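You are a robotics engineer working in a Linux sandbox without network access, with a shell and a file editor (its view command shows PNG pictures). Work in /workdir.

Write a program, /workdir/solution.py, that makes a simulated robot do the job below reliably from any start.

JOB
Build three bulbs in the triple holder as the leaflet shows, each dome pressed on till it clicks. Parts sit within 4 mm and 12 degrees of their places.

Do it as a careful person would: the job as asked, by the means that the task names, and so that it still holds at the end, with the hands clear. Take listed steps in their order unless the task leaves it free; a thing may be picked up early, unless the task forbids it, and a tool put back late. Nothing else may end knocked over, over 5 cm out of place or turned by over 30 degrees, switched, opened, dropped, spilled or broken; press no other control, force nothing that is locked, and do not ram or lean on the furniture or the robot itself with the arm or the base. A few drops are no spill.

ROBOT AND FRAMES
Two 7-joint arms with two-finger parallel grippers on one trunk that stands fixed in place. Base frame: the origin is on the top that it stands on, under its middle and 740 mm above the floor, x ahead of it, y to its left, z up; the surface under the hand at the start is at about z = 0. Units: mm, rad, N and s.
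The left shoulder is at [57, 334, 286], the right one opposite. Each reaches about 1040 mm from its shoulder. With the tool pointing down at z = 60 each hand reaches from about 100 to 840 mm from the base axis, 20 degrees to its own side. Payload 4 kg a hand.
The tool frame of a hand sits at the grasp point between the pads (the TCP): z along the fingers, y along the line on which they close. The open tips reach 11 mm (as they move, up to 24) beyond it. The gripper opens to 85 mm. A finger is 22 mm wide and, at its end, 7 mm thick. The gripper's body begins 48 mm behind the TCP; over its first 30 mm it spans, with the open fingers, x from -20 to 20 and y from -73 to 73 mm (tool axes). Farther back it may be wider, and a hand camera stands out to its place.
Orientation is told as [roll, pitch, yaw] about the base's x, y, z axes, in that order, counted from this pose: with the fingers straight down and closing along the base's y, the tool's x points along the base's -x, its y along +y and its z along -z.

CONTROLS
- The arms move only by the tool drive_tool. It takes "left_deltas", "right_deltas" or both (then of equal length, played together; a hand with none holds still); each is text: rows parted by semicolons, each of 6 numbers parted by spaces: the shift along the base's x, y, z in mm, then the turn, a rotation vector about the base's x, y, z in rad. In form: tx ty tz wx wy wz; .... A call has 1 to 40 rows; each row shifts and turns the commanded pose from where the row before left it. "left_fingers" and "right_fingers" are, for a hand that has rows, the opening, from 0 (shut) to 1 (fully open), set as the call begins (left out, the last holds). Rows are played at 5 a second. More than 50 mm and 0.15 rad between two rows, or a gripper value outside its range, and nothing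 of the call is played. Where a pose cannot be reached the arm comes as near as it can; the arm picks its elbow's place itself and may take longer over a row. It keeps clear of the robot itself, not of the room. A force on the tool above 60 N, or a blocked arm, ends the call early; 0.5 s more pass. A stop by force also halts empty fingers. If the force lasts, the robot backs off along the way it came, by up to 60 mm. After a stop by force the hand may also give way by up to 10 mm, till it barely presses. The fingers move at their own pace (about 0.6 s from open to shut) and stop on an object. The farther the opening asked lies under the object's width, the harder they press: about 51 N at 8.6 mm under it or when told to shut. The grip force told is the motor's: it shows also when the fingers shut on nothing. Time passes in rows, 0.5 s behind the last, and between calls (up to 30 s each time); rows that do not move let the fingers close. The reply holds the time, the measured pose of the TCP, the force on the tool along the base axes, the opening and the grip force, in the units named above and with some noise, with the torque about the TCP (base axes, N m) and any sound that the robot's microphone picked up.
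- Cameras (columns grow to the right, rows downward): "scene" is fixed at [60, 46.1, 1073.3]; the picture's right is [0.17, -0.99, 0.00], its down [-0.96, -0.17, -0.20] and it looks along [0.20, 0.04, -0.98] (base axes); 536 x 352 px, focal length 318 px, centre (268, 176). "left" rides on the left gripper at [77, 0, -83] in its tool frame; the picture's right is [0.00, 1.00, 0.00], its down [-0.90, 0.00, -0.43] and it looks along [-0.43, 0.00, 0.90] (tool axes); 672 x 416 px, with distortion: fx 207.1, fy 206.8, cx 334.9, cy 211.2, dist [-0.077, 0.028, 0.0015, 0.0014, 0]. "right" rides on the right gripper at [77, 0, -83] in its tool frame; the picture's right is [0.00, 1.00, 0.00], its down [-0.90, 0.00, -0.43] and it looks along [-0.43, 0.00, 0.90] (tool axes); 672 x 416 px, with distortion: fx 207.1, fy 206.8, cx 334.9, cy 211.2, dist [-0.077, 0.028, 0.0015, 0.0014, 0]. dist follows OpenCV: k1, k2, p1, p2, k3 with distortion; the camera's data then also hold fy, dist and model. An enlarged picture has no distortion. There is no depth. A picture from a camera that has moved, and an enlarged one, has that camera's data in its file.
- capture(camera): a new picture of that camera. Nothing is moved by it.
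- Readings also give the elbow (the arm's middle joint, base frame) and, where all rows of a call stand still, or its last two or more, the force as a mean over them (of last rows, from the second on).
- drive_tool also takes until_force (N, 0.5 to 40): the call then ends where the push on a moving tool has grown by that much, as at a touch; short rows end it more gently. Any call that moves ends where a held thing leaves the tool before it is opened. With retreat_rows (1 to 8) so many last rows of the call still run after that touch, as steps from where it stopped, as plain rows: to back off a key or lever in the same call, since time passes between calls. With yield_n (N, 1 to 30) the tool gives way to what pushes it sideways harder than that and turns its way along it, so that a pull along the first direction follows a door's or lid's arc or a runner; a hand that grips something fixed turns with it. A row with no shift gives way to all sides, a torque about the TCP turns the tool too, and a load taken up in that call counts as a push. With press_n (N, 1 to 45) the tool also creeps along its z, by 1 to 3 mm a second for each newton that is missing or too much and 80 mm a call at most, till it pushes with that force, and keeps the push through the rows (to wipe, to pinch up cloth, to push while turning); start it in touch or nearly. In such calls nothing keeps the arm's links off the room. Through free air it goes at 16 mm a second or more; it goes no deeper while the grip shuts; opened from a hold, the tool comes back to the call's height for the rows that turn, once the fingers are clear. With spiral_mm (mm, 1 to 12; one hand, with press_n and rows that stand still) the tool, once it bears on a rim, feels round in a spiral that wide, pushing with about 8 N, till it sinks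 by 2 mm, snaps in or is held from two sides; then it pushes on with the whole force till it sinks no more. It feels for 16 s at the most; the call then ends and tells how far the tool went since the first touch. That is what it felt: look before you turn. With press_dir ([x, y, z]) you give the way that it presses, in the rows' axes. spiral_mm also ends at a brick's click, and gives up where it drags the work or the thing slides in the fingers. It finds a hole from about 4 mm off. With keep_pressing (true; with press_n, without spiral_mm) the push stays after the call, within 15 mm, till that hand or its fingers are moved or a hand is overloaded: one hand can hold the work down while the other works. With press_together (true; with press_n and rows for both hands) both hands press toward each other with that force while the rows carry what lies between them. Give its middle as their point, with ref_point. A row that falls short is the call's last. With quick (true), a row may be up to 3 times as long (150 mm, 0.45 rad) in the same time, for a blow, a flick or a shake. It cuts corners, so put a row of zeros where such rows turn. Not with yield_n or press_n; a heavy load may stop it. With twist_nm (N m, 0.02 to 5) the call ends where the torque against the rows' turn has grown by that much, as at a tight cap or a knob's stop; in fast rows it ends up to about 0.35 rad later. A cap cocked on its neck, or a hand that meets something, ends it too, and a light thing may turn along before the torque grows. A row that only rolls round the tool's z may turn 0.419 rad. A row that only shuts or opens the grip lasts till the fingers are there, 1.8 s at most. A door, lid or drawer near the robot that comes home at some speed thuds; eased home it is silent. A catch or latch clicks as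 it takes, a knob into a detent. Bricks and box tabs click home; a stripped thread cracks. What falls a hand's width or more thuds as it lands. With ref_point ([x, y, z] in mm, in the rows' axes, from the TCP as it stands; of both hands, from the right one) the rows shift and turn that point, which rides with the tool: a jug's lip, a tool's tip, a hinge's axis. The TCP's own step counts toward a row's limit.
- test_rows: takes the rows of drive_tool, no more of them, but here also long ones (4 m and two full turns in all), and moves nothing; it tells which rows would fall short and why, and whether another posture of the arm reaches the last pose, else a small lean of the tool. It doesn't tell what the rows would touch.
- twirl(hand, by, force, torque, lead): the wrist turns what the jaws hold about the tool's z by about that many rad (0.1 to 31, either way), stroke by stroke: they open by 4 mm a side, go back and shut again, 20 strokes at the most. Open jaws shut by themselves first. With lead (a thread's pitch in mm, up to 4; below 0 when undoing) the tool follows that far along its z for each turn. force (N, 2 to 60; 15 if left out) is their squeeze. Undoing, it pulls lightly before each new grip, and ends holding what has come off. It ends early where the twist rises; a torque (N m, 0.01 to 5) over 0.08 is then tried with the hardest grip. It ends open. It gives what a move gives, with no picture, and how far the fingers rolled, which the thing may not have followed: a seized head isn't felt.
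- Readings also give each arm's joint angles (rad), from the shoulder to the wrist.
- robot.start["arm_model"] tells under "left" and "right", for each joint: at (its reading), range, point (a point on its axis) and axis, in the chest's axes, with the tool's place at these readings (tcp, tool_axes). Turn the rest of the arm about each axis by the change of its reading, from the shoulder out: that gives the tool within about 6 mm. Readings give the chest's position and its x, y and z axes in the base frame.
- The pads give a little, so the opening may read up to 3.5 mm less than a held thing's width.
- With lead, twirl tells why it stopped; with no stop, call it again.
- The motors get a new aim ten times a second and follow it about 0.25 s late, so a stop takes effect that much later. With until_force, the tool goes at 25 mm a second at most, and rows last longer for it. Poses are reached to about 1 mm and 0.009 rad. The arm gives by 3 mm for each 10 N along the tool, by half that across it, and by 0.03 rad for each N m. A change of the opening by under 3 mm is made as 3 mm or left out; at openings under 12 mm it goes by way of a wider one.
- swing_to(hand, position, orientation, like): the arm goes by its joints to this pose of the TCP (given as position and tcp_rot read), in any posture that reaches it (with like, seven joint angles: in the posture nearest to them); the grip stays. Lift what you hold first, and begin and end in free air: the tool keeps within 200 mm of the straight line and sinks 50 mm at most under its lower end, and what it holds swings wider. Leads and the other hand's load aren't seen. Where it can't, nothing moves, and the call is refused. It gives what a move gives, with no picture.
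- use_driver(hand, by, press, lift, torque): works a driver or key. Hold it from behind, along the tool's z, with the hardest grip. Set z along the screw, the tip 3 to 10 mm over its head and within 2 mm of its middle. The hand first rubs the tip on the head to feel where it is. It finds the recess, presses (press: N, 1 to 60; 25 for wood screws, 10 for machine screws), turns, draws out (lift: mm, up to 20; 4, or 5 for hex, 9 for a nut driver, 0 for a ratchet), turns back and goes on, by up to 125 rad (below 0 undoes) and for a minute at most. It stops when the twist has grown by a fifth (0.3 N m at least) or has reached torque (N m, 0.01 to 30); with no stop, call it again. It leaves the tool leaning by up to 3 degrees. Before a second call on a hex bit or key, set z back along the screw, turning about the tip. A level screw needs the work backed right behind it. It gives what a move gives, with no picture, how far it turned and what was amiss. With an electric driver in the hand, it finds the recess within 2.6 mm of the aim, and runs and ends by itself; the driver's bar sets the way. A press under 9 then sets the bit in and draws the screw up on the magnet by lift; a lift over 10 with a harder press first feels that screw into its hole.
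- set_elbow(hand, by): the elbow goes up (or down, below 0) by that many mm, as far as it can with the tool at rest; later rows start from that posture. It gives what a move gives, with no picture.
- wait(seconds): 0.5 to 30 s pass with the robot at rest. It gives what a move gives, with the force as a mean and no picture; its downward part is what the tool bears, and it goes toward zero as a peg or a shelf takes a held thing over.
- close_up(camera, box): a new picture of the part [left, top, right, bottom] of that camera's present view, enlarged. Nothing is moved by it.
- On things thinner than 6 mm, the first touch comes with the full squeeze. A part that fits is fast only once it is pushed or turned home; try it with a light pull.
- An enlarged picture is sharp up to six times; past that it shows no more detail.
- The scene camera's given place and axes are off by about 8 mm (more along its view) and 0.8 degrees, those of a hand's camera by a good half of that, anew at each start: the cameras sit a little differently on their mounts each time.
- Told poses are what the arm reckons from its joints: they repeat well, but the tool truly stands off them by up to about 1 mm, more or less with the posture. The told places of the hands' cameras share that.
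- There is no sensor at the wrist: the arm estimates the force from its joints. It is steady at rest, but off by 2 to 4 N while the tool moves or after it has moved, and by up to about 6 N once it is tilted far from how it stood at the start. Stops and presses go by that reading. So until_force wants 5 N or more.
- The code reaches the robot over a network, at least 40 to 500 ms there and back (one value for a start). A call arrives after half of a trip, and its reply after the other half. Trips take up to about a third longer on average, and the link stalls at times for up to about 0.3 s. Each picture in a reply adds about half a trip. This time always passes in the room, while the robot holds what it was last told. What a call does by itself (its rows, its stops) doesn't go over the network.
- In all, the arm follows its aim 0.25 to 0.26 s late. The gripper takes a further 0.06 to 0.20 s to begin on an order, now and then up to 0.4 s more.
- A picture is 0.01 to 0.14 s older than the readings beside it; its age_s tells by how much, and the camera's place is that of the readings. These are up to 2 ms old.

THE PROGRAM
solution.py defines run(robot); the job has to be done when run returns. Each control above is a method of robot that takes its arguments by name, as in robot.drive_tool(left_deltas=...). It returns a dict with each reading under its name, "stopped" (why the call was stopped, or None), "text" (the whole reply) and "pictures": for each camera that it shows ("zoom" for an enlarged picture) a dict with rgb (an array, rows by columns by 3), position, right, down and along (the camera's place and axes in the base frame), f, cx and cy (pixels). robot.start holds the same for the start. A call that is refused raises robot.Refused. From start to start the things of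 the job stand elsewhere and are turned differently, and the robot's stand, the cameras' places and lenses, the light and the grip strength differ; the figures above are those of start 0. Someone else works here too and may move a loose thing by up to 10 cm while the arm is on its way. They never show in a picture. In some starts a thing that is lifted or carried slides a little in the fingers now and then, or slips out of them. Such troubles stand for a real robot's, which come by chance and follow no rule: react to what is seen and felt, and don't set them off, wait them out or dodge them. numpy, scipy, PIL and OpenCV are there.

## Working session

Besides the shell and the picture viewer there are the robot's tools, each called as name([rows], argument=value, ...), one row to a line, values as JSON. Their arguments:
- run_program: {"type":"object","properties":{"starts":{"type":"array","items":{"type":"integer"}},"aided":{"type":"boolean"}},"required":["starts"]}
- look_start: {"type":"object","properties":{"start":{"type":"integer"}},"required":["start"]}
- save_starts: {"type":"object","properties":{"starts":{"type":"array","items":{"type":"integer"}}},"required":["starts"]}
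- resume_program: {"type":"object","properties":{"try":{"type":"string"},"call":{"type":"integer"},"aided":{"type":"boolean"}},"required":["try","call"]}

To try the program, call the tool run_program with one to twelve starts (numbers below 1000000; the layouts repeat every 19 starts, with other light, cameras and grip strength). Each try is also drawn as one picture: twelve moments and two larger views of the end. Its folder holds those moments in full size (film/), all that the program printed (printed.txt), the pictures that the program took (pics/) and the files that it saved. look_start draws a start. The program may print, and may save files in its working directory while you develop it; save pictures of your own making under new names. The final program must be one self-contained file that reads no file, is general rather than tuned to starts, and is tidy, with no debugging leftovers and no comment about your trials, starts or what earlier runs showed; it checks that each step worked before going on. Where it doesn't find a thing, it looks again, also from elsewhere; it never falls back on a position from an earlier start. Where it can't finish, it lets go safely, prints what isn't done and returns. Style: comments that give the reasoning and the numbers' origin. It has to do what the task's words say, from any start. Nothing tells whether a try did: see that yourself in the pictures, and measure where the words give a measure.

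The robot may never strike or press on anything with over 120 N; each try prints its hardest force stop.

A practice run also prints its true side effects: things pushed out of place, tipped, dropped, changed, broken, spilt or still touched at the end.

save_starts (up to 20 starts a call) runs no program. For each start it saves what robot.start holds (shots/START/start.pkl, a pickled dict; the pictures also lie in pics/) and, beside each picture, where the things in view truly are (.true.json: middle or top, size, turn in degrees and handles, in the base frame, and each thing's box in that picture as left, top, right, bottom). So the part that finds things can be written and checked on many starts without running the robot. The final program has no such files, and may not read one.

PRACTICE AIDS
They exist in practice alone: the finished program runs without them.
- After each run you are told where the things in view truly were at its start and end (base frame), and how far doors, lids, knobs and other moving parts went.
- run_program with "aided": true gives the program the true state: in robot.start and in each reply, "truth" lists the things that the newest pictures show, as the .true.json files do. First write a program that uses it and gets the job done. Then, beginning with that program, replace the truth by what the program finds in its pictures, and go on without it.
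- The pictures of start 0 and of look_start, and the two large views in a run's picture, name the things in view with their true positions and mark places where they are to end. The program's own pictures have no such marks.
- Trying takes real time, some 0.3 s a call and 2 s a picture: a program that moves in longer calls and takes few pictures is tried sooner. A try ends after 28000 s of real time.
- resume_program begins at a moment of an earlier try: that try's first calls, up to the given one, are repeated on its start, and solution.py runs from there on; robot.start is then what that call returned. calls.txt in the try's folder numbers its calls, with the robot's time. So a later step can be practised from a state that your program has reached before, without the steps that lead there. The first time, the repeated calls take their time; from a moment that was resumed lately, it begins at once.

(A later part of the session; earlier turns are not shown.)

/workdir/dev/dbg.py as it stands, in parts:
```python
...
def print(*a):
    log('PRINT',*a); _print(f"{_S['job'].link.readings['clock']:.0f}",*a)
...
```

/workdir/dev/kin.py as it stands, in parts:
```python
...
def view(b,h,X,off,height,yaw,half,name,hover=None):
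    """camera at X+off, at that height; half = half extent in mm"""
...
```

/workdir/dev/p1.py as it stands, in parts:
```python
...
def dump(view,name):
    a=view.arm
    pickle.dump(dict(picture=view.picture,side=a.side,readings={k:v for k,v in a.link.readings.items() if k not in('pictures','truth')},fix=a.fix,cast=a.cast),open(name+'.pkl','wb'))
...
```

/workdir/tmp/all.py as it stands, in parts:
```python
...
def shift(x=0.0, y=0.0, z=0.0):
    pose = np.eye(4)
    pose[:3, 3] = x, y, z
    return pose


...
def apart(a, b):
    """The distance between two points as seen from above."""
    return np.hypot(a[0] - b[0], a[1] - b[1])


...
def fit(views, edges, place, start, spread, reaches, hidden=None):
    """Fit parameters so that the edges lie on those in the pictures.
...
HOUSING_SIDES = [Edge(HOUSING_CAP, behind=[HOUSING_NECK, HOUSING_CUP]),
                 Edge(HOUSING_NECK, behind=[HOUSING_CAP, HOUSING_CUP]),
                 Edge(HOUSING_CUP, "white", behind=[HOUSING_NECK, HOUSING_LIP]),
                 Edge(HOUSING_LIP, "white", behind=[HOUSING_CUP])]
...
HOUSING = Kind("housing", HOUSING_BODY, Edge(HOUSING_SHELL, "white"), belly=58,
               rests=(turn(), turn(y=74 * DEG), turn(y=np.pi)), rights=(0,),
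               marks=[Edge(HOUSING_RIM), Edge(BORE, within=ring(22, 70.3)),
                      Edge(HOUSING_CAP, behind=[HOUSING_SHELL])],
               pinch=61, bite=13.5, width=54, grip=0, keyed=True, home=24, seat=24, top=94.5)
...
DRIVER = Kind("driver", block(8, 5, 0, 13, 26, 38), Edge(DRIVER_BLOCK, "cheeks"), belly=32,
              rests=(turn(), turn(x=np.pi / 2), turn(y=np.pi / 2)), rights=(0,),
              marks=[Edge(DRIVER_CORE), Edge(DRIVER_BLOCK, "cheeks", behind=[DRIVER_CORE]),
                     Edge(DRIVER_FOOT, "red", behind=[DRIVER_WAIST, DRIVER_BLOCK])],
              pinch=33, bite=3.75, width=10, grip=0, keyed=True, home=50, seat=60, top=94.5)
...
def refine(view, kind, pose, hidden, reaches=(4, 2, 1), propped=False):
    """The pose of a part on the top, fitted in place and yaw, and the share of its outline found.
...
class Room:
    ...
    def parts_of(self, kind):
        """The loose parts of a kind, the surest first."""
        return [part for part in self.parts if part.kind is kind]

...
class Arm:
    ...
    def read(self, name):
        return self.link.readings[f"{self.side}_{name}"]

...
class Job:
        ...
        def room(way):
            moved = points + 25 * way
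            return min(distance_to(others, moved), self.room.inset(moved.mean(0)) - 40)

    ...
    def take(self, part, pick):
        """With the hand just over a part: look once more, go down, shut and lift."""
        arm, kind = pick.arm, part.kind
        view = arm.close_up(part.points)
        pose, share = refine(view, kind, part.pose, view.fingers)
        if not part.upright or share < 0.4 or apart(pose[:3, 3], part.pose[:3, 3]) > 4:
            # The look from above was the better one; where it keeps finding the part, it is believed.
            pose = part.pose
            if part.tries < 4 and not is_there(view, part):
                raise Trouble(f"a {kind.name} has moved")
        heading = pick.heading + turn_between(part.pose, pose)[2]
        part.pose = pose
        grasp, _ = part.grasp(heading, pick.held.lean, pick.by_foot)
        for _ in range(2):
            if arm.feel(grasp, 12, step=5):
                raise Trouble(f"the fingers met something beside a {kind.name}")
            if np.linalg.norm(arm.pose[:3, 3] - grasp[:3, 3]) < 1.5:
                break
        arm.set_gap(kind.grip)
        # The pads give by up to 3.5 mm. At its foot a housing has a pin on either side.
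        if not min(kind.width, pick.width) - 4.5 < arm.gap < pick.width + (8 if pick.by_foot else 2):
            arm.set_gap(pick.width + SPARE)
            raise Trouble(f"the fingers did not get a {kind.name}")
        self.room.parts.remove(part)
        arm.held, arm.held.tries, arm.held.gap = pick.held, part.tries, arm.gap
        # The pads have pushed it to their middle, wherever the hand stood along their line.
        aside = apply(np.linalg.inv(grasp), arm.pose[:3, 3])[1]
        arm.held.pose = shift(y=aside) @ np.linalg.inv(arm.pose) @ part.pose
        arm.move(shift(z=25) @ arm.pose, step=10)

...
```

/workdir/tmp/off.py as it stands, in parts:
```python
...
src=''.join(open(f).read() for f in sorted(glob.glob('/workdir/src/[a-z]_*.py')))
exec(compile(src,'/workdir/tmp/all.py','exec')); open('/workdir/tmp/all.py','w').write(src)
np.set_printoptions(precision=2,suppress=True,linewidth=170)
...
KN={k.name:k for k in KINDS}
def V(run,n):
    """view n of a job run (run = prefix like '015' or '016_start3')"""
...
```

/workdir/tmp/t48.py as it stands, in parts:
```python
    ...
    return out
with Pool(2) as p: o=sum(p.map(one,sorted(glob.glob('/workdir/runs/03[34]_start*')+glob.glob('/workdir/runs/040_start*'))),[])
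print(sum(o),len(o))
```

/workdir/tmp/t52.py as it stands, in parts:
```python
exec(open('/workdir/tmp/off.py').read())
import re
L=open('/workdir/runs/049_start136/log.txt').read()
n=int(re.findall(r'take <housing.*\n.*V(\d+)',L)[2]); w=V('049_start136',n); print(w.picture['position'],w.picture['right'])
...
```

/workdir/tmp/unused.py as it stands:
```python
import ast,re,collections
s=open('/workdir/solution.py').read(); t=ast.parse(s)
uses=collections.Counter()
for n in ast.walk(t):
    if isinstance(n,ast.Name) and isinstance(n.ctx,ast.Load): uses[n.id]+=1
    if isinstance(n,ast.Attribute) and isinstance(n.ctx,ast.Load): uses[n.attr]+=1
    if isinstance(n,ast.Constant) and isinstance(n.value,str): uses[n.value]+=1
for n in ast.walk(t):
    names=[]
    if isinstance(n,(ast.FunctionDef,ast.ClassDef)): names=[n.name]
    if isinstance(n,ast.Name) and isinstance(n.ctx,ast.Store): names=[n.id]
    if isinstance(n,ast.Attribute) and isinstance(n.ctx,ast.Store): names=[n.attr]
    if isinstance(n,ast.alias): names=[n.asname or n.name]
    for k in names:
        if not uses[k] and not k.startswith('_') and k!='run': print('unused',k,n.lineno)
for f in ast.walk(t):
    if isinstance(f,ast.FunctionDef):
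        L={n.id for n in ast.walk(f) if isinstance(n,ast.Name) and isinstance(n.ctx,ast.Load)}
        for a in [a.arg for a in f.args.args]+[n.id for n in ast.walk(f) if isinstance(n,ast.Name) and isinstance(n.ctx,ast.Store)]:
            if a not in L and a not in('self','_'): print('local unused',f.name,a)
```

View /workdir/tmp/m.png

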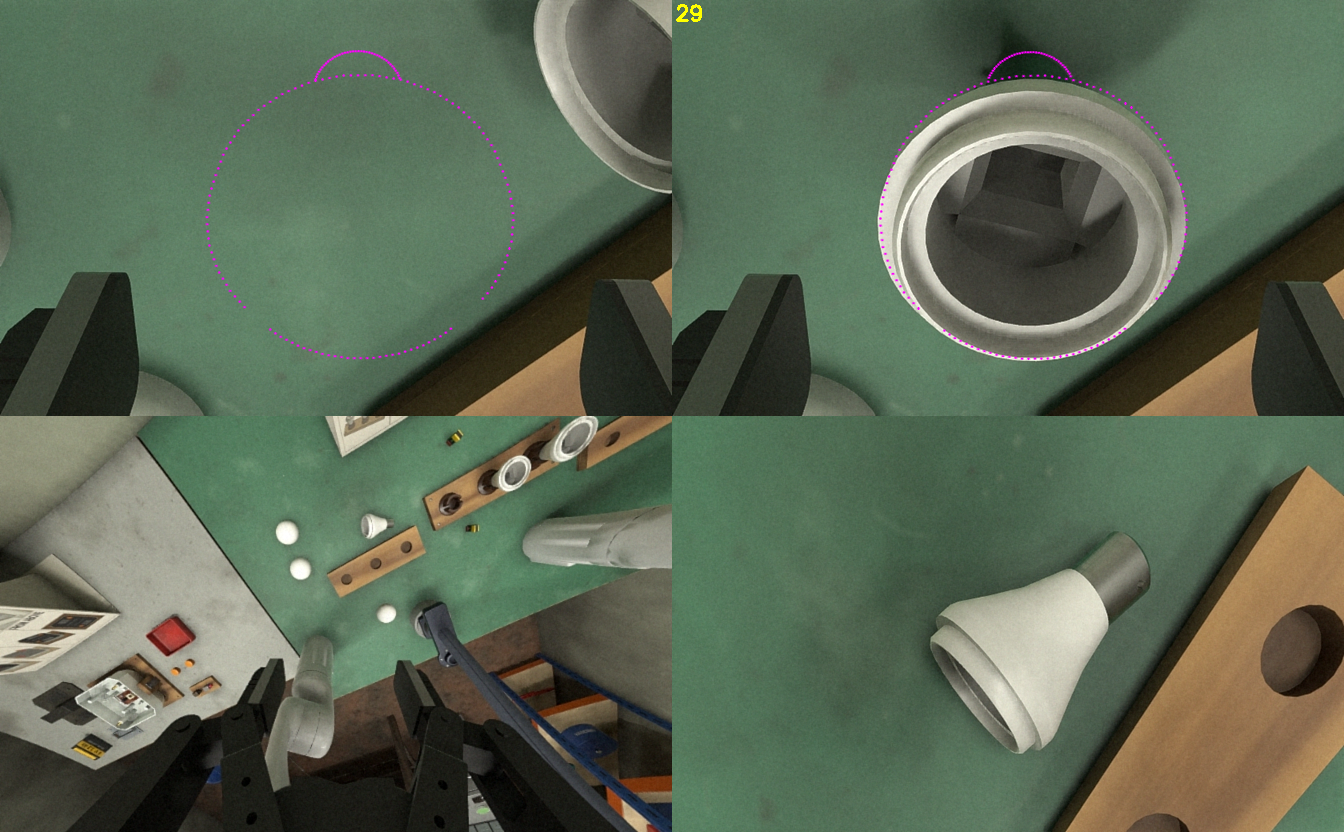

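```bash
cd /workdir; cat > tmp/t53.py <<'EOF'
exec(open('/workdir/tmp/off.py').read().replace("exec(compile(src,","src=src.replace('peak > 2.5','peak > TH[0]')\nexec(compile(src,").replace("open('/workdir/tmp/all.py','w').write(src)",""))
import re
from multiprocessing import Pool
TH=[2.5]; THS=(2.5,4,5,6,8)
def share(v,part,pose):
    edges=HOUSING_SIDES if part.kind is HOUSING else [part.kind.edge]; o=[]
    for TH[0] in THS: o.append(fit([v],[e._replace(field=None) for e in edges],lambda x:(shift(*x)@pose,None),[0,0],[.7,.7],(1.5,1),lambda _:v.fingers)[1])
    TH[0]=2.5; return o
def one(R):
    run=os.path.basename(R); L=open(R+'/log.txt').read(); out=[]
    for m in re.finditer(r'take <(\w[\w ]*?) \[\s*(\S+)\s+(\S+)\s+(\S+)\s*\].*\n.*V(\d+).*\n((?:.*\n){1,5})',L):
        v=V(run,int(m[5])); P=[float(m[2]),float(m[3])]; part=min(v.room.parts_of(KN[m[1]]),key=lambda p:apart(p.middle,P))
        moved='has moved' in m[6] or 'did not get' in m[6] or 'met something' in m[6]
        pose,s=refine(v,part.kind,part.pose,v.fingers); asked=not part.upright or s<.4 or apart(pose[:3,3],part.pose[:3,3])>4
        side=v.tool[:3,1]*(62 if part.kind is not DRIVER else 24)
        out.append((run,int(m[5]),m[1],part.upright,moved,asked,share(v,part,part.pose),share(v,part,shift(*side)@part.pose)))
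    return out
with Pool(2) as p: o=sum(p.map(one,sorted(glob.glob('/workdir/runs/03[34]_start*')+glob.glob('/workdir/runs/04[0479]_start*'))),[])
pickle.dump(o,open('/workdir/tmp/t53.pkl','wb'))
for name,sel,col in (('there, all',lambda x:not x[4],6),('there, asked',lambda x:not x[4] and x[5],6),('moved',lambda x:x[4],6),('beside',lambda x:not x[4],7)):
    a=np.array([x[col] for x in o if sel(x)]); print(name,len(a),THS); print(np.percentile(a,[0,2,10,50,90,98,100],axis=0))
for x in o:
    if x[5] and (x[4] or x[6][3]<.5): print(*x[:5],np.round(x[6],2))
EOF
OMP_NUM_THREADS=1 timeout 575 python tmp/t53.py
```

```text
there, all 622 (2.5, 4, 5, 6, 8)
[[0.27 0.34 0.33 0.34 0.25]
 [0.57 0.56 0.54 0.53 0.49]
 [0.74 0.72 0.71 0.68 0.64]
 [0.91 0.89 0.88 0.86 0.86]
 [1.   1.   1.   1.   1.  ]
 [1.   1.   1.   1.   1.  ]
 [1.   1.   1.   1.   1.  ]]
there, asked 69 (2.5, 4, 5, 6, 8)
[[0.44 0.44 0.44 0.42 0.42]
 [0.56 0.52 0.48 0.46 0.45]
 [0.65 0.65 0.65 0.63 0.62]
 [0.92 0.92 0.91 0.91 0.89]
 [0.98 0.98 0.98 0.98 0.98]
 [0.98 0.98 0.98 0.98 0.98]
 [0.98 0.98 0.98 0.98 0.98]]
moved 14 (2.5, 4, 5, 6, 8)
[[0.   0.   0.   0.   0.  ]
 [0.   0.   0.   0.   0.  ]
 [0.   0.   0.   0.   0.  ]
 [0.1  0.   0.   0.   0.  ]
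 [0.29 0.16 0.14 0.1  0.09]
 [0.36 0.29 0.27 0.22 0.2 ]
 [0.38 0.33 0.31 0.27 0.24]]
beside 622 (2.5, 4, 5, 6, 8)
[[0.   0.   0.   0.   0.  ]
 [0.   0.   0.   0.   0.  ]
 [0.   0.   0.   0.   0.  ]
 [0.   0.   0.   0.   0.  ]
 [0.41 0.   0.   0.   0.  ]
 [0.54 0.22 0.11 0.05 0.  ]
 [0.69 0.36 0.27 0.24 0.23]]
034_start51 29 housing True True [0. 0. 0. 0. 0.]
034_start54 34 housing True True [0.11 0.05 0.   0.   0.  ]
034_start56 24 housing True True [0.18 0.   0.   0.   0.  ]
034_start57 24 housing True True [0.1 0.  0.  0.  0. ]
034_start58 65 diode plate True True [0. 0. 0. 0. 0.]
040_start109 88 driver True True [0.31 0.19 0.16 0.09 0.09]
040_start111 29 housing True True [0.07 0.   0.   0.   0.  ]
040_start112 29 housing True True [0.17 0.09 0.1  0.1  0.08]
040_start112 33 housing False False [0.44 0.44 0.44 0.42 0.44]
040_start112 45 housing False False [0.64 0.5  0.45 0.44 0.42]
047_start120 24 housing True True [0.15 0.   0.   0.   0.  ]
047_start121 29 housing True True [0.1 0.  0.  0.  0. ]
047_start121 33 housing False True [0.38 0.32 0.31 0.27 0.24]
047_start122 79 dome True True [0. 0. 0. 0. 0.]
047_start124 24 housing True True [0.22 0.04 0.04 0.   0.  ]
047_start131 81 dome True True [0. 0. 0. 0. 0.]
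```

```bash
cd /workdir && md5sum solution.py tmp/final_048.py && grep -n "Edge\b\|Edge =\|peak > \|def is_there" -n src/*.py | head -50
```

```text
eebe9364cb99e06ba5b580be3096ba05  solution.py
eebe9364cb99e06ba5b580be3096ba05  tmp/final_048.py
src/c_fit.py:8:Edge = namedtuple("Edge", "points field sign behind within", defaults=(None, 1, (), None))
src/c_fit.py:61:    return offsets[best] + between.clip(-0.5, 0.5), (peak > 2.5) & (peak >= before) & (peak >= after)
src/c_parts.py:14:HOUSING_SIDES = [Edge(HOUSING_CAP, behind=[HOUSING_NECK, HOUSING_CUP]),
src/c_parts.py:15:                 Edge(HOUSING_NECK, behind=[HOUSING_CAP, HOUSING_CUP]),
src/c_parts.py:16:                 Edge(HOUSING_CUP, "white", behind=[HOUSING_NECK, HOUSING_LIP]),
src/c_parts.py:17:                 Edge(HOUSING_LIP, "white", behind=[HOUSING_CUP])]
src/c_parts.py:18:HOUSING_END = Edge(ring(9.6, 0))
src/c_parts.py:20:POCKET = [Edge(block(8.75, 5.77, 39.5), within=BORE), Edge(block(12.3, 9.6, 44.6), within=BORE)]
src/c_parts.py:36:    edge: Edge       # the outline by which it is found
src/c_parts.py:51:HOUSING = Kind("housing", HOUSING_BODY, Edge(HOUSING_SHELL, "white"), belly=58,
src/c_parts.py:53:               marks=[Edge(HOUSING_RIM), Edge(BORE, within=ring(22, 70.3)),
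src/c_parts.py:54:                      Edge(HOUSING_CAP, behind=[HOUSING_SHELL])],
src/c_parts.py:58:DRIVER = Kind("driver", block(8, 5, 0, 13, 26, 38), Edge(DRIVER_BLOCK, "cheeks"), belly=32,
src/c_parts.py:60:              marks=[Edge(DRIVER_CORE), Edge(DRIVER_BLOCK, "cheeks", behind=[DRIVER_CORE]),
src/c_parts.py:61:                     Edge(DRIVER_FOOT, "red", behind=[DRIVER_WAIST, DRIVER_BLOCK])],
src/c_parts.py:64:             Edge(PLATE_FACE, "white", behind=[lathe((5, 3), (5, 15))]), belly=2,
src/c_parts.py:66:             marks=[Edge(PLATE_FACE, behind=[PLATE_POST]), Edge(PLATE_POST), Edge(PLATE_TIP)],
src/c_parts.py:69:DOME = Kind("dome", DOME_SHELL, Edge(DOME_SHELL, "white"), belly=11,
src/c_parts.py:70:            rests=(turn(), turn(y=np.pi)), rights=(0, 41), marks=[Edge(DOME_SHELL)],
src/c_parts.py:182:def is_there(view, part):
src/d_room.py:34:    sockets = [[Edge(flange, "ruddy", -1, [collar], board), Edge(collar, "ruddy", -1, [flange], board)]
src/d_room.py:36:    return Edge(board, "ruddy", 1, flanges + collars), sockets
```

```bash
cd /workdir && sed -n 1,140p src/c_fit.py
```

```text
# ---------------------------------------------------------------------------------------------
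# Fitting outlines to pictures
# ---------------------------------------------------------------------------------------------

# The outline of a convex set of points. Crossing it outward, the view's `field` falls (sign 1)
# or rises (-1); without a field any step in colour will do. It does not show behind the pieces
# in `behind`, nor outside the piece `within`.
Edge = namedtuple("Edge", "points field sign behind within", defaults=(None, 1, (), None))


def hull_of(uv):
    """Indices of the convex hull, in the order that puts its outside on the right."""
    return cv2.convexHull(uv.astype(np.float32), returnPoints=False)[:, 0]


def depth_inside(piece_uv, uv):
    """How many pixels each of `uv` lies inside the hull of `piece_uv`."""
    corners = piece_uv[hull_of(piece_uv)]
    sides = np.roll(corners, -1, 0) - corners
    inward = np.c_[-sides[:, 1], sides[:, 0]] / np.maximum(np.hypot(*sides.T), 1e-9)[:, None]
    return (uv @ inward.T - (corners * inward).sum(1)).min(1)


def trace(edge, project, count=64):
    """Points evenly spread over the part of an outline that the thing itself does not hide,
    with their outward normals in the picture."""
    uv = project(edge.points)
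    loop = hull_of(uv)
    loop = np.r_[loop, loop[0]]
    sides = np.diff(uv[loop], axis=0)
    lengths = np.maximum(np.hypot(*sides.T), 1e-9)
    ends = np.cumsum(lengths)
    along = (np.arange(count) + 0.5) / count * ends[-1]
    side = np.searchsorted(ends, along)
    rest = ((ends[side] - along) / lengths[side])[:, None]
    points = edge.points[loop[side]] * rest + edge.points[loop[side + 1]] * (1 - rest)
    normals = np.c_[sides[side, 1], -sides[side, 0]] / lengths[side, None]
    keep = np.ones(count, bool)
    for piece in edge.behind:
        keep &= depth_inside(project(piece), project(points)) < -1.5
    if edge.within is not None:
        keep &= depth_inside(project(edge.within), project(points)) > 2
    return points[keep], normals[keep]


def find_steps(view, edge, uv, normals, reach):
    """Search along the normals for the edge: how far out it lies, and whether it was found."""
    offsets = np.arange(-reach - 2, reach + 2.1, 0.5)
    places = uv[:, None] + offsets[:, None] * normals[:, None]

    def slope(field, blur):
        return 2 * gaussian_filter1d(sample(field, places), 2 * blur, axis=1, order=1, mode="nearest")

    # The step in colour tells just where an edge is; the field tells whether it is the right one.
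    strength = np.sqrt(sum(slope(view.rgb[..., channel], 0.8) ** 2 for channel in range(3)))
    if edge.field:
        strength *= ramp(-edge.sign * slope(getattr(view, edge.field), 1.5), 0.02, 0.15)
    best = strength[:, 4:-4].argmax(1) + 4
    before, peak, after = (strength[np.arange(len(uv)), best + step] for step in (-1, 0, 1))
    between = 0.25 * (before - after) / np.minimum(before - 2 * peak + after, -1e-6)
    return offsets[best] + between.clip(-0.5, 0.5), (peak > 2.5) & (peak >= before) & (peak >= after)


def fit(views, edges, place, start, spread, reaches, hidden=None):
    """Fit parameters so that the edges lie on those in the pictures.

    `place(x)` gives the thing's pose and the camera's fix (None to leave it); `spread` tells how
    far each parameter may be from its start. The search narrows through `reaches` (mm).
    Returns the parameters and the share of the outline in view that was found.
    """
    start, spread = np.array(start, float), np.array(spread, float)
    x, share = start.copy(), 0.0

    def projector(view, x):
        pose, fix = place(x)
        return lambda points: view.pixels(apply(pose, points), fix)

    for reach in reaches:
        marks, in_view = [], 0
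        for view in views:
            project = projector(view, x)
            for edge in edges:
                points, normals = trace(edge, project)
                shown = view.shows(project(points), hidden(view) if hidden else None)
                if shown.sum() < 3:
                    continue
                points, normals, uv = points[shown], normals[shown], project(points[shown])
                scale = view.scale(apply(place(x)[0], points.mean(0)))
                offsets, found = find_steps(view, edge, uv, normals, max(reach * scale, 1.5))
                marks.append((view, points[found], normals[found],
                              (uv + offsets[:, None] * normals)[found], scale))
                in_view += len(points)
        if sum(len(mark[1]) for mark in marks) < 8:
            return x, 0.0

        def misses(x):
            """In pixels."""
            return np.concatenate([((projector(view, x)(points) - found) * normals).sum(1)
                                   for view, points, normals, found, _ in marks])

        scales = np.concatenate([np.full(len(mark[1]), mark[4]) for mark in marks])
        # An edge is good to 0.4 pixels and the shapes to 0.15 mm; neighbouring marks share
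        # their error, so four count as one.
        noise = np.hypot(0.4, 0.15 * scales)
        tolerance = np.maximum(2 * noise, reach * scales / 2)
        for _ in range(4):
            miss = misses(x)
            slopes = np.stack([(misses(x + step) - miss) / 1e-4 for step in np.eye(len(x)) * 1e-4], 1)
            weights = 1 / (1 + (miss / tolerance) ** 2) ** 2 / (4 * noise ** 2)
            x = x - np.linalg.solve((slopes.T * weights) @ slopes + np.diag(spread ** -2),
                                    (slopes.T * weights) @ miss + (x - start) / spread ** 2)
        share = (np.abs(misses(x)) < 3 * noise).sum() / in_view
    return x, share


def contrast(view, edge, pose, shifts, hidden, slack=1.1):
    """For each shift in the picture, how well an outline parts its field from the rest, `slack`
    to either side of it."""
    def project(points):
        return view.pixels(apply(pose, points))

    points, normals = trace(edge, project, 40)
    uv = project(points) + shifts[:, None]
    inner = max(1.2, slack * view.scale(pose[:3, 3]))
    # Blur carries the white more than a pixel out over a darker ground.
    outer = max(inner, 2.5) if edge.field == "white" else inner
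    field, shown = getattr(view, edge.field), view.shows(uv, hidden)
    # An outline that is mostly hidden proves little.
    return (((sample(field, uv - inner * normals) - sample(field, uv + outer * normals)) * shown).sum(1)
            / np.maximum(shown.sum(1), 28))
```

```bash
cd /workdir && sed -n 165,205p src/c_parts.py; grep -n "is_there" src/*.py; cat tmp/t53.py
```

```text
def refine(view, kind, pose, hidden, reaches=(4, 2, 1), propped=False):
    """The pose of a part on the top, fitted in place and yaw, and the share of its outline found.
    One that is propped on a board may have any tilt."""
    middle, ground = shift(*apply(pose, [0, 0, kind.belly])), apply(pose, kind.body)[:, 2].min()

    def place(x):
        moved = shift(x[0], x[1]) @ middle @ turn(z=x[2]) @ turn(*x[3] * pose[:3, 1]) @ np.linalg.inv(middle) @ pose
        return shift(z=ground - apply(moved, kind.body)[:, 2].min()) @ moved, None

    round_about = kind is not DRIVER and abs(pose[2, 2]) > 0.99
    edges = HOUSING_SIDES if kind is HOUSING and not round_about else [kind.edge]
    x, share = fit([view], edges, place, [0, 0, 0, 0], [6, 6, 1e-6 if round_about else 0.3, 0.2 if propped else 1e-6],
                   reaches, lambda _: hidden)
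    return place(x)[0], share


def is_there(view, part):
    """Whether a picture, from whatever side and in whatever shadow, has edges just where a part's are."""
    edges = HOUSING_SIDES if part.kind is HOUSING else [part.kind.edge]
    _, share = fit([view], [edge._replace(field=None) for edge in edges], lambda x: (shift(*x) @ part.pose, None),
                   [0, 0], [0.7, 0.7], (1.5, 1), lambda _: view.fingers)
    return share > 0.4


def turn_to_pocket(view, pose):
    """An upright housing's pose, turned as its pocket shows, or None where that is not clear."""
    offsets = np.linspace(-1.5, 1.5, 13) * view.scale(pose[:3, 3] + [0, 0, 42])
    shade = np.log(view.light + 5)

    def strength(yaw):
        def project(points):
            return view.pixels(apply(pose @ turn(z=yaw), points))

        total = 0.0
        for edge in POCKET:
            points, normals = trace(edge, project, 48)
            across = sample(shade, project(points)[:, None] + offsets[:, None] * normals[:, None])
            # A sharp step counts, a shadow's slow one does not: hence the second difference.
            bends = np.abs(across[:, 4:] - 2 * across[:, 2:-2] + across[:, :-4])
            total += np.minimum(bends[:, 2:-2].max(1), 0.15).sum()
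src/c_parts.py:182:def is_there(view, part):
src/f_job.py:352:            if part.tries < 4 and not is_there(view, part):
exec(open('/workdir/tmp/off.py').read().replace("exec(compile(src,","src=src.replace('peak > 2.5','peak > TH[0]')\nexec(compile(src,").replace("open('/workdir/tmp/all.py','w').write(src)",""))
import re
from multiprocessing import Pool
TH=[2.5]; THS=(2.5,4,5,6,8)
def share(v,part,pose):
    edges=HOUSING_SIDES if part.kind is HOUSING else [part.kind.edge]; o=[]
    for TH[0] in THS: o.append(fit([v],[e._replace(field=None) for e in edges],lambda x:(shift(*x)@pose,None),[0,0],[.7,.7],(1.5,1),lambda _:v.fingers)[1])
    TH[0]=2.5; return o
def one(R):
    run=os.path.basename(R); L=open(R+'/log.txt').read(); out=[]
    for m in re.finditer(r'take <(\w[\w ]*?) \[\s*(\S+)\s+(\S+)\s+(\S+)\s*\].*\n.*V(\d+).*\n((?:.*\n){1,5})',L):
        v=V(run,int(m[5])); P=[float(m[2]),float(m[3])]; part=min(v.room.parts_of(KN[m[1]]),key=lambda p:apart(p.middle,P))
        moved='has moved' in m[6] or 'did not get' in m[6] or 'met something' in m[6]
        pose,s=refine(v,part.kind,part.pose,v.fingers); asked=not part.upright or s<.4 or apart(pose[:3,3],part.pose[:3,3])>4
        side=v.tool[:3,1]*(62 if part.kind is not DRIVER else 24)
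        out.append((run,int(m[5]),m[1],part.upright,moved,asked,share(v,part,part.pose),share(v,part,shift(*side)@part.pose)))
    return out
with Pool(2) as p: o=sum(p.map(one,sorted(glob.glob('/workdir/runs/03[34]_start*')+glob.glob('/workdir/runs/04[0479]_start*'))),[])
pickle.dump(o,open('/workdir/tmp/t53.pkl','wb'))
for name,sel,col in (('there, all',lambda x:not x[4],6),('there, asked',lambda x:not x[4] and x[5],6),('moved',lambda x:x[4],6),('beside',lambda x:not x[4],7)):
    a=np.array([x[col] for x in o if sel(x)]); print(name,len(a),THS); print(np.percentile(a,[0,2,10,50,90,98,100],axis=0))
for x in o:
    if x[5] and (x[4] or x[6][3]<.5): print(*x[:5],np.round(x[6],2))
```

```bash
cd /workdir && python - <<'EOF'
p='src/c_fit.py'; s=open(p).read()
old='''# or rises (-1); without a field any step in colour will do. It does not show behind the pieces
# in `behind`, nor outside the piece `within`.
Edge = namedtuple("Edge", "points field sign behind within", defaults=(None, 1, (), None))
'''
new='''# or rises (-1); without a field any step in colour will do. It does not show behind the pieces
# in `behind`, nor outside the piece `within`. A step under `faintest` (grey levels a pixel) is none.
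Edge = namedtuple("Edge", "points field sign behind within faintest", defaults=(None, 1, (), None, 2.5))
'''
assert old in s; s=s.replace(old,new)
old='(peak > 2.5) &'; assert old in s; s=s.replace(old,'(peak > edge.faintest) &')
open(p,'w').write(s)
p='src/c_parts.py'; s=open(p).read()
old='''    edges = HOUSING_SIDES if part.kind is HOUSING else [part.kind.edge]
    _, share = fit([view], [edge._replace(field=None) for edge in edges], lambda x: (shift(*x) @ part.pose, None),
                   [0, 0], [0.7, 0.7], (1.5, 1), lambda _: view.fingers)
    return share > 0.4
'''
new='''    # With no field to tell them from edges, the steps of a grainy picture (up to about 5) must not count.
    edges = [edge._replace(field=None, faintest=6)
             for edge in (HOUSING_SIDES if part.kind is HOUSING else [part.kind.edge])]
    _, share = fit([view], edges, lambda x: (shift(*x) @ part.pose, None), [0, 0], [0.7, 0.7], (1.5, 1),
                   lambda _: view.fingers)
    return share > 0.35
'''
assert old in s; s=s.replace(old,new)
open(p,'w').write(s)
EOF
./build.sh final && python tmp/unused.py; diff solution.py tmp/final_048.py; awk 'length>120' solution.py | wc -l; python -c "import ast;ast.parse(open('solution.py').read())"; wc -l solution.py; grep -n "open(\|pickle\|truth\|import " solution.py; sed -n 335,375p src/f_job.py
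```

```text
279,280c279,280
< # in `behind`, nor outside the piece `within`. A step under `faintest` (grey levels a pixel) is none.
< Edge = namedtuple("Edge", "points field sign behind within faintest", defaults=(None, 1, (), None, 2.5))
---
> # in `behind`, nor outside the piece `within`.
> Edge = namedtuple("Edge", "points field sign behind within", defaults=(None, 1, (), None))
333c333
<     return offsets[best] + between.clip(-0.5, 0.5), (peak > edge.faintest) & (peak >= before) & (peak >= after)
---
>     return offsets[best] + between.clip(-0.5, 0.5), (peak > 2.5) & (peak >= before) & (peak >= after)
588,593c588,591
<     # With no field to tell them from edges, the steps of a grainy picture (up to about 5) must not count.
<     edges = [edge._replace(field=None, faintest=6)
<              for edge in (HOUSING_SIDES if part.kind is HOUSING else [part.kind.edge])]
<     _, share = fit([view], edges, lambda x: (shift(*x) @ part.pose, None), [0, 0], [0.7, 0.7], (1.5, 1),
<                    lambda _: view.fingers)
<     return share > 0.35
---
>     edges = HOUSING_SIDES if part.kind is HOUSING else [part.kind.edge]
>     _, share = fit([view], [edge._replace(field=None) for edge in edges], lambda x: (shift(*x) @ part.pose, None),
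>                    [0, 0], [0.7, 0.7], (1.5, 1), lambda _: view.fingers)
>     return share > 0.4
0
2054 solution.py
10:import itertools
11:from collections import Counter, namedtuple
12:from contextlib import suppress
13:from dataclasses import dataclass
14:from functools import cached_property
16:import cv2
17:import numpy as np
18:from scipy.ndimage import gaussian_filter1d, map_coordinates
19:from scipy.spatial.transform import Rotation
            self.link.other(arm).park()
            arm.set_gap(0)
            hover = shift(z=20) @ first
            if arm.go(hover, then=[(hover, first, False), (first, last, False)]):
                if arm.feel(shift(z=-min(10, part.middle[2])) @ first, 6, step=2.5):
                    arm.drive(arm.leg(first, last, 12), press_n=5)
                    part.pose, part.trust = shift(*0.5 * (last - first)[:3, 3]) @ part.pose, 0.0
                return

    def take(self, part, pick):
        """With the hand just over a part: look once more, go down, shut and lift."""
        arm, kind = pick.arm, part.kind
        view = arm.close_up(part.points)
        pose, share = refine(view, kind, part.pose, view.fingers)
        if not part.upright or share < 0.4 or apart(pose[:3, 3], part.pose[:3, 3]) > 4:
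            # The look from above was the better one; where it keeps finding the part, it is believed.
            pose = part.pose
            if part.tries < 4 and not is_there(view, part):
                raise Trouble(f"a {kind.name} has moved")
        heading = pick.heading + turn_between(part.pose, pose)[2]
        part.pose = pose
        grasp, _ = part.grasp(heading, pick.held.lean, pick.by_foot)
        for _ in range(2):
            if arm.feel(grasp, 12, step=5):
                raise Trouble(f"the fingers met something beside a {kind.name}")
            if np.linalg.norm(arm.pose[:3, 3] - grasp[:3, 3]) < 1.5:
                break
        arm.set_gap(kind.grip)
        # The pads give by up to 3.5 mm. At its foot a housing has a pin on either side.
        if not min(kind.width, pick.width) - 4.5 < arm.gap < pick.width + (8 if pick.by_foot else 2):
            arm.set_gap(pick.width + SPARE)
            raise Trouble(f"the fingers did not get a {kind.name}")
        self.room.parts.remove(part)
        arm.held, arm.held.tries, arm.held.gap = pick.held, part.tries, arm.gap
        # The pads have pushed it to their middle, wherever the hand stood along their line.
        aside = apply(np.linalg.inv(grasp), arm.pose[:3, 3])[1]
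        arm.held.pose = shift(y=aside) @ np.linalg.inv(arm.pose) @ part.pose
        arm.move(shift(z=25) @ arm.pose, step=10)

    def set_down(self, arm):
        """Put the held part on a free spot, if possible on one from where it can go on."""
```

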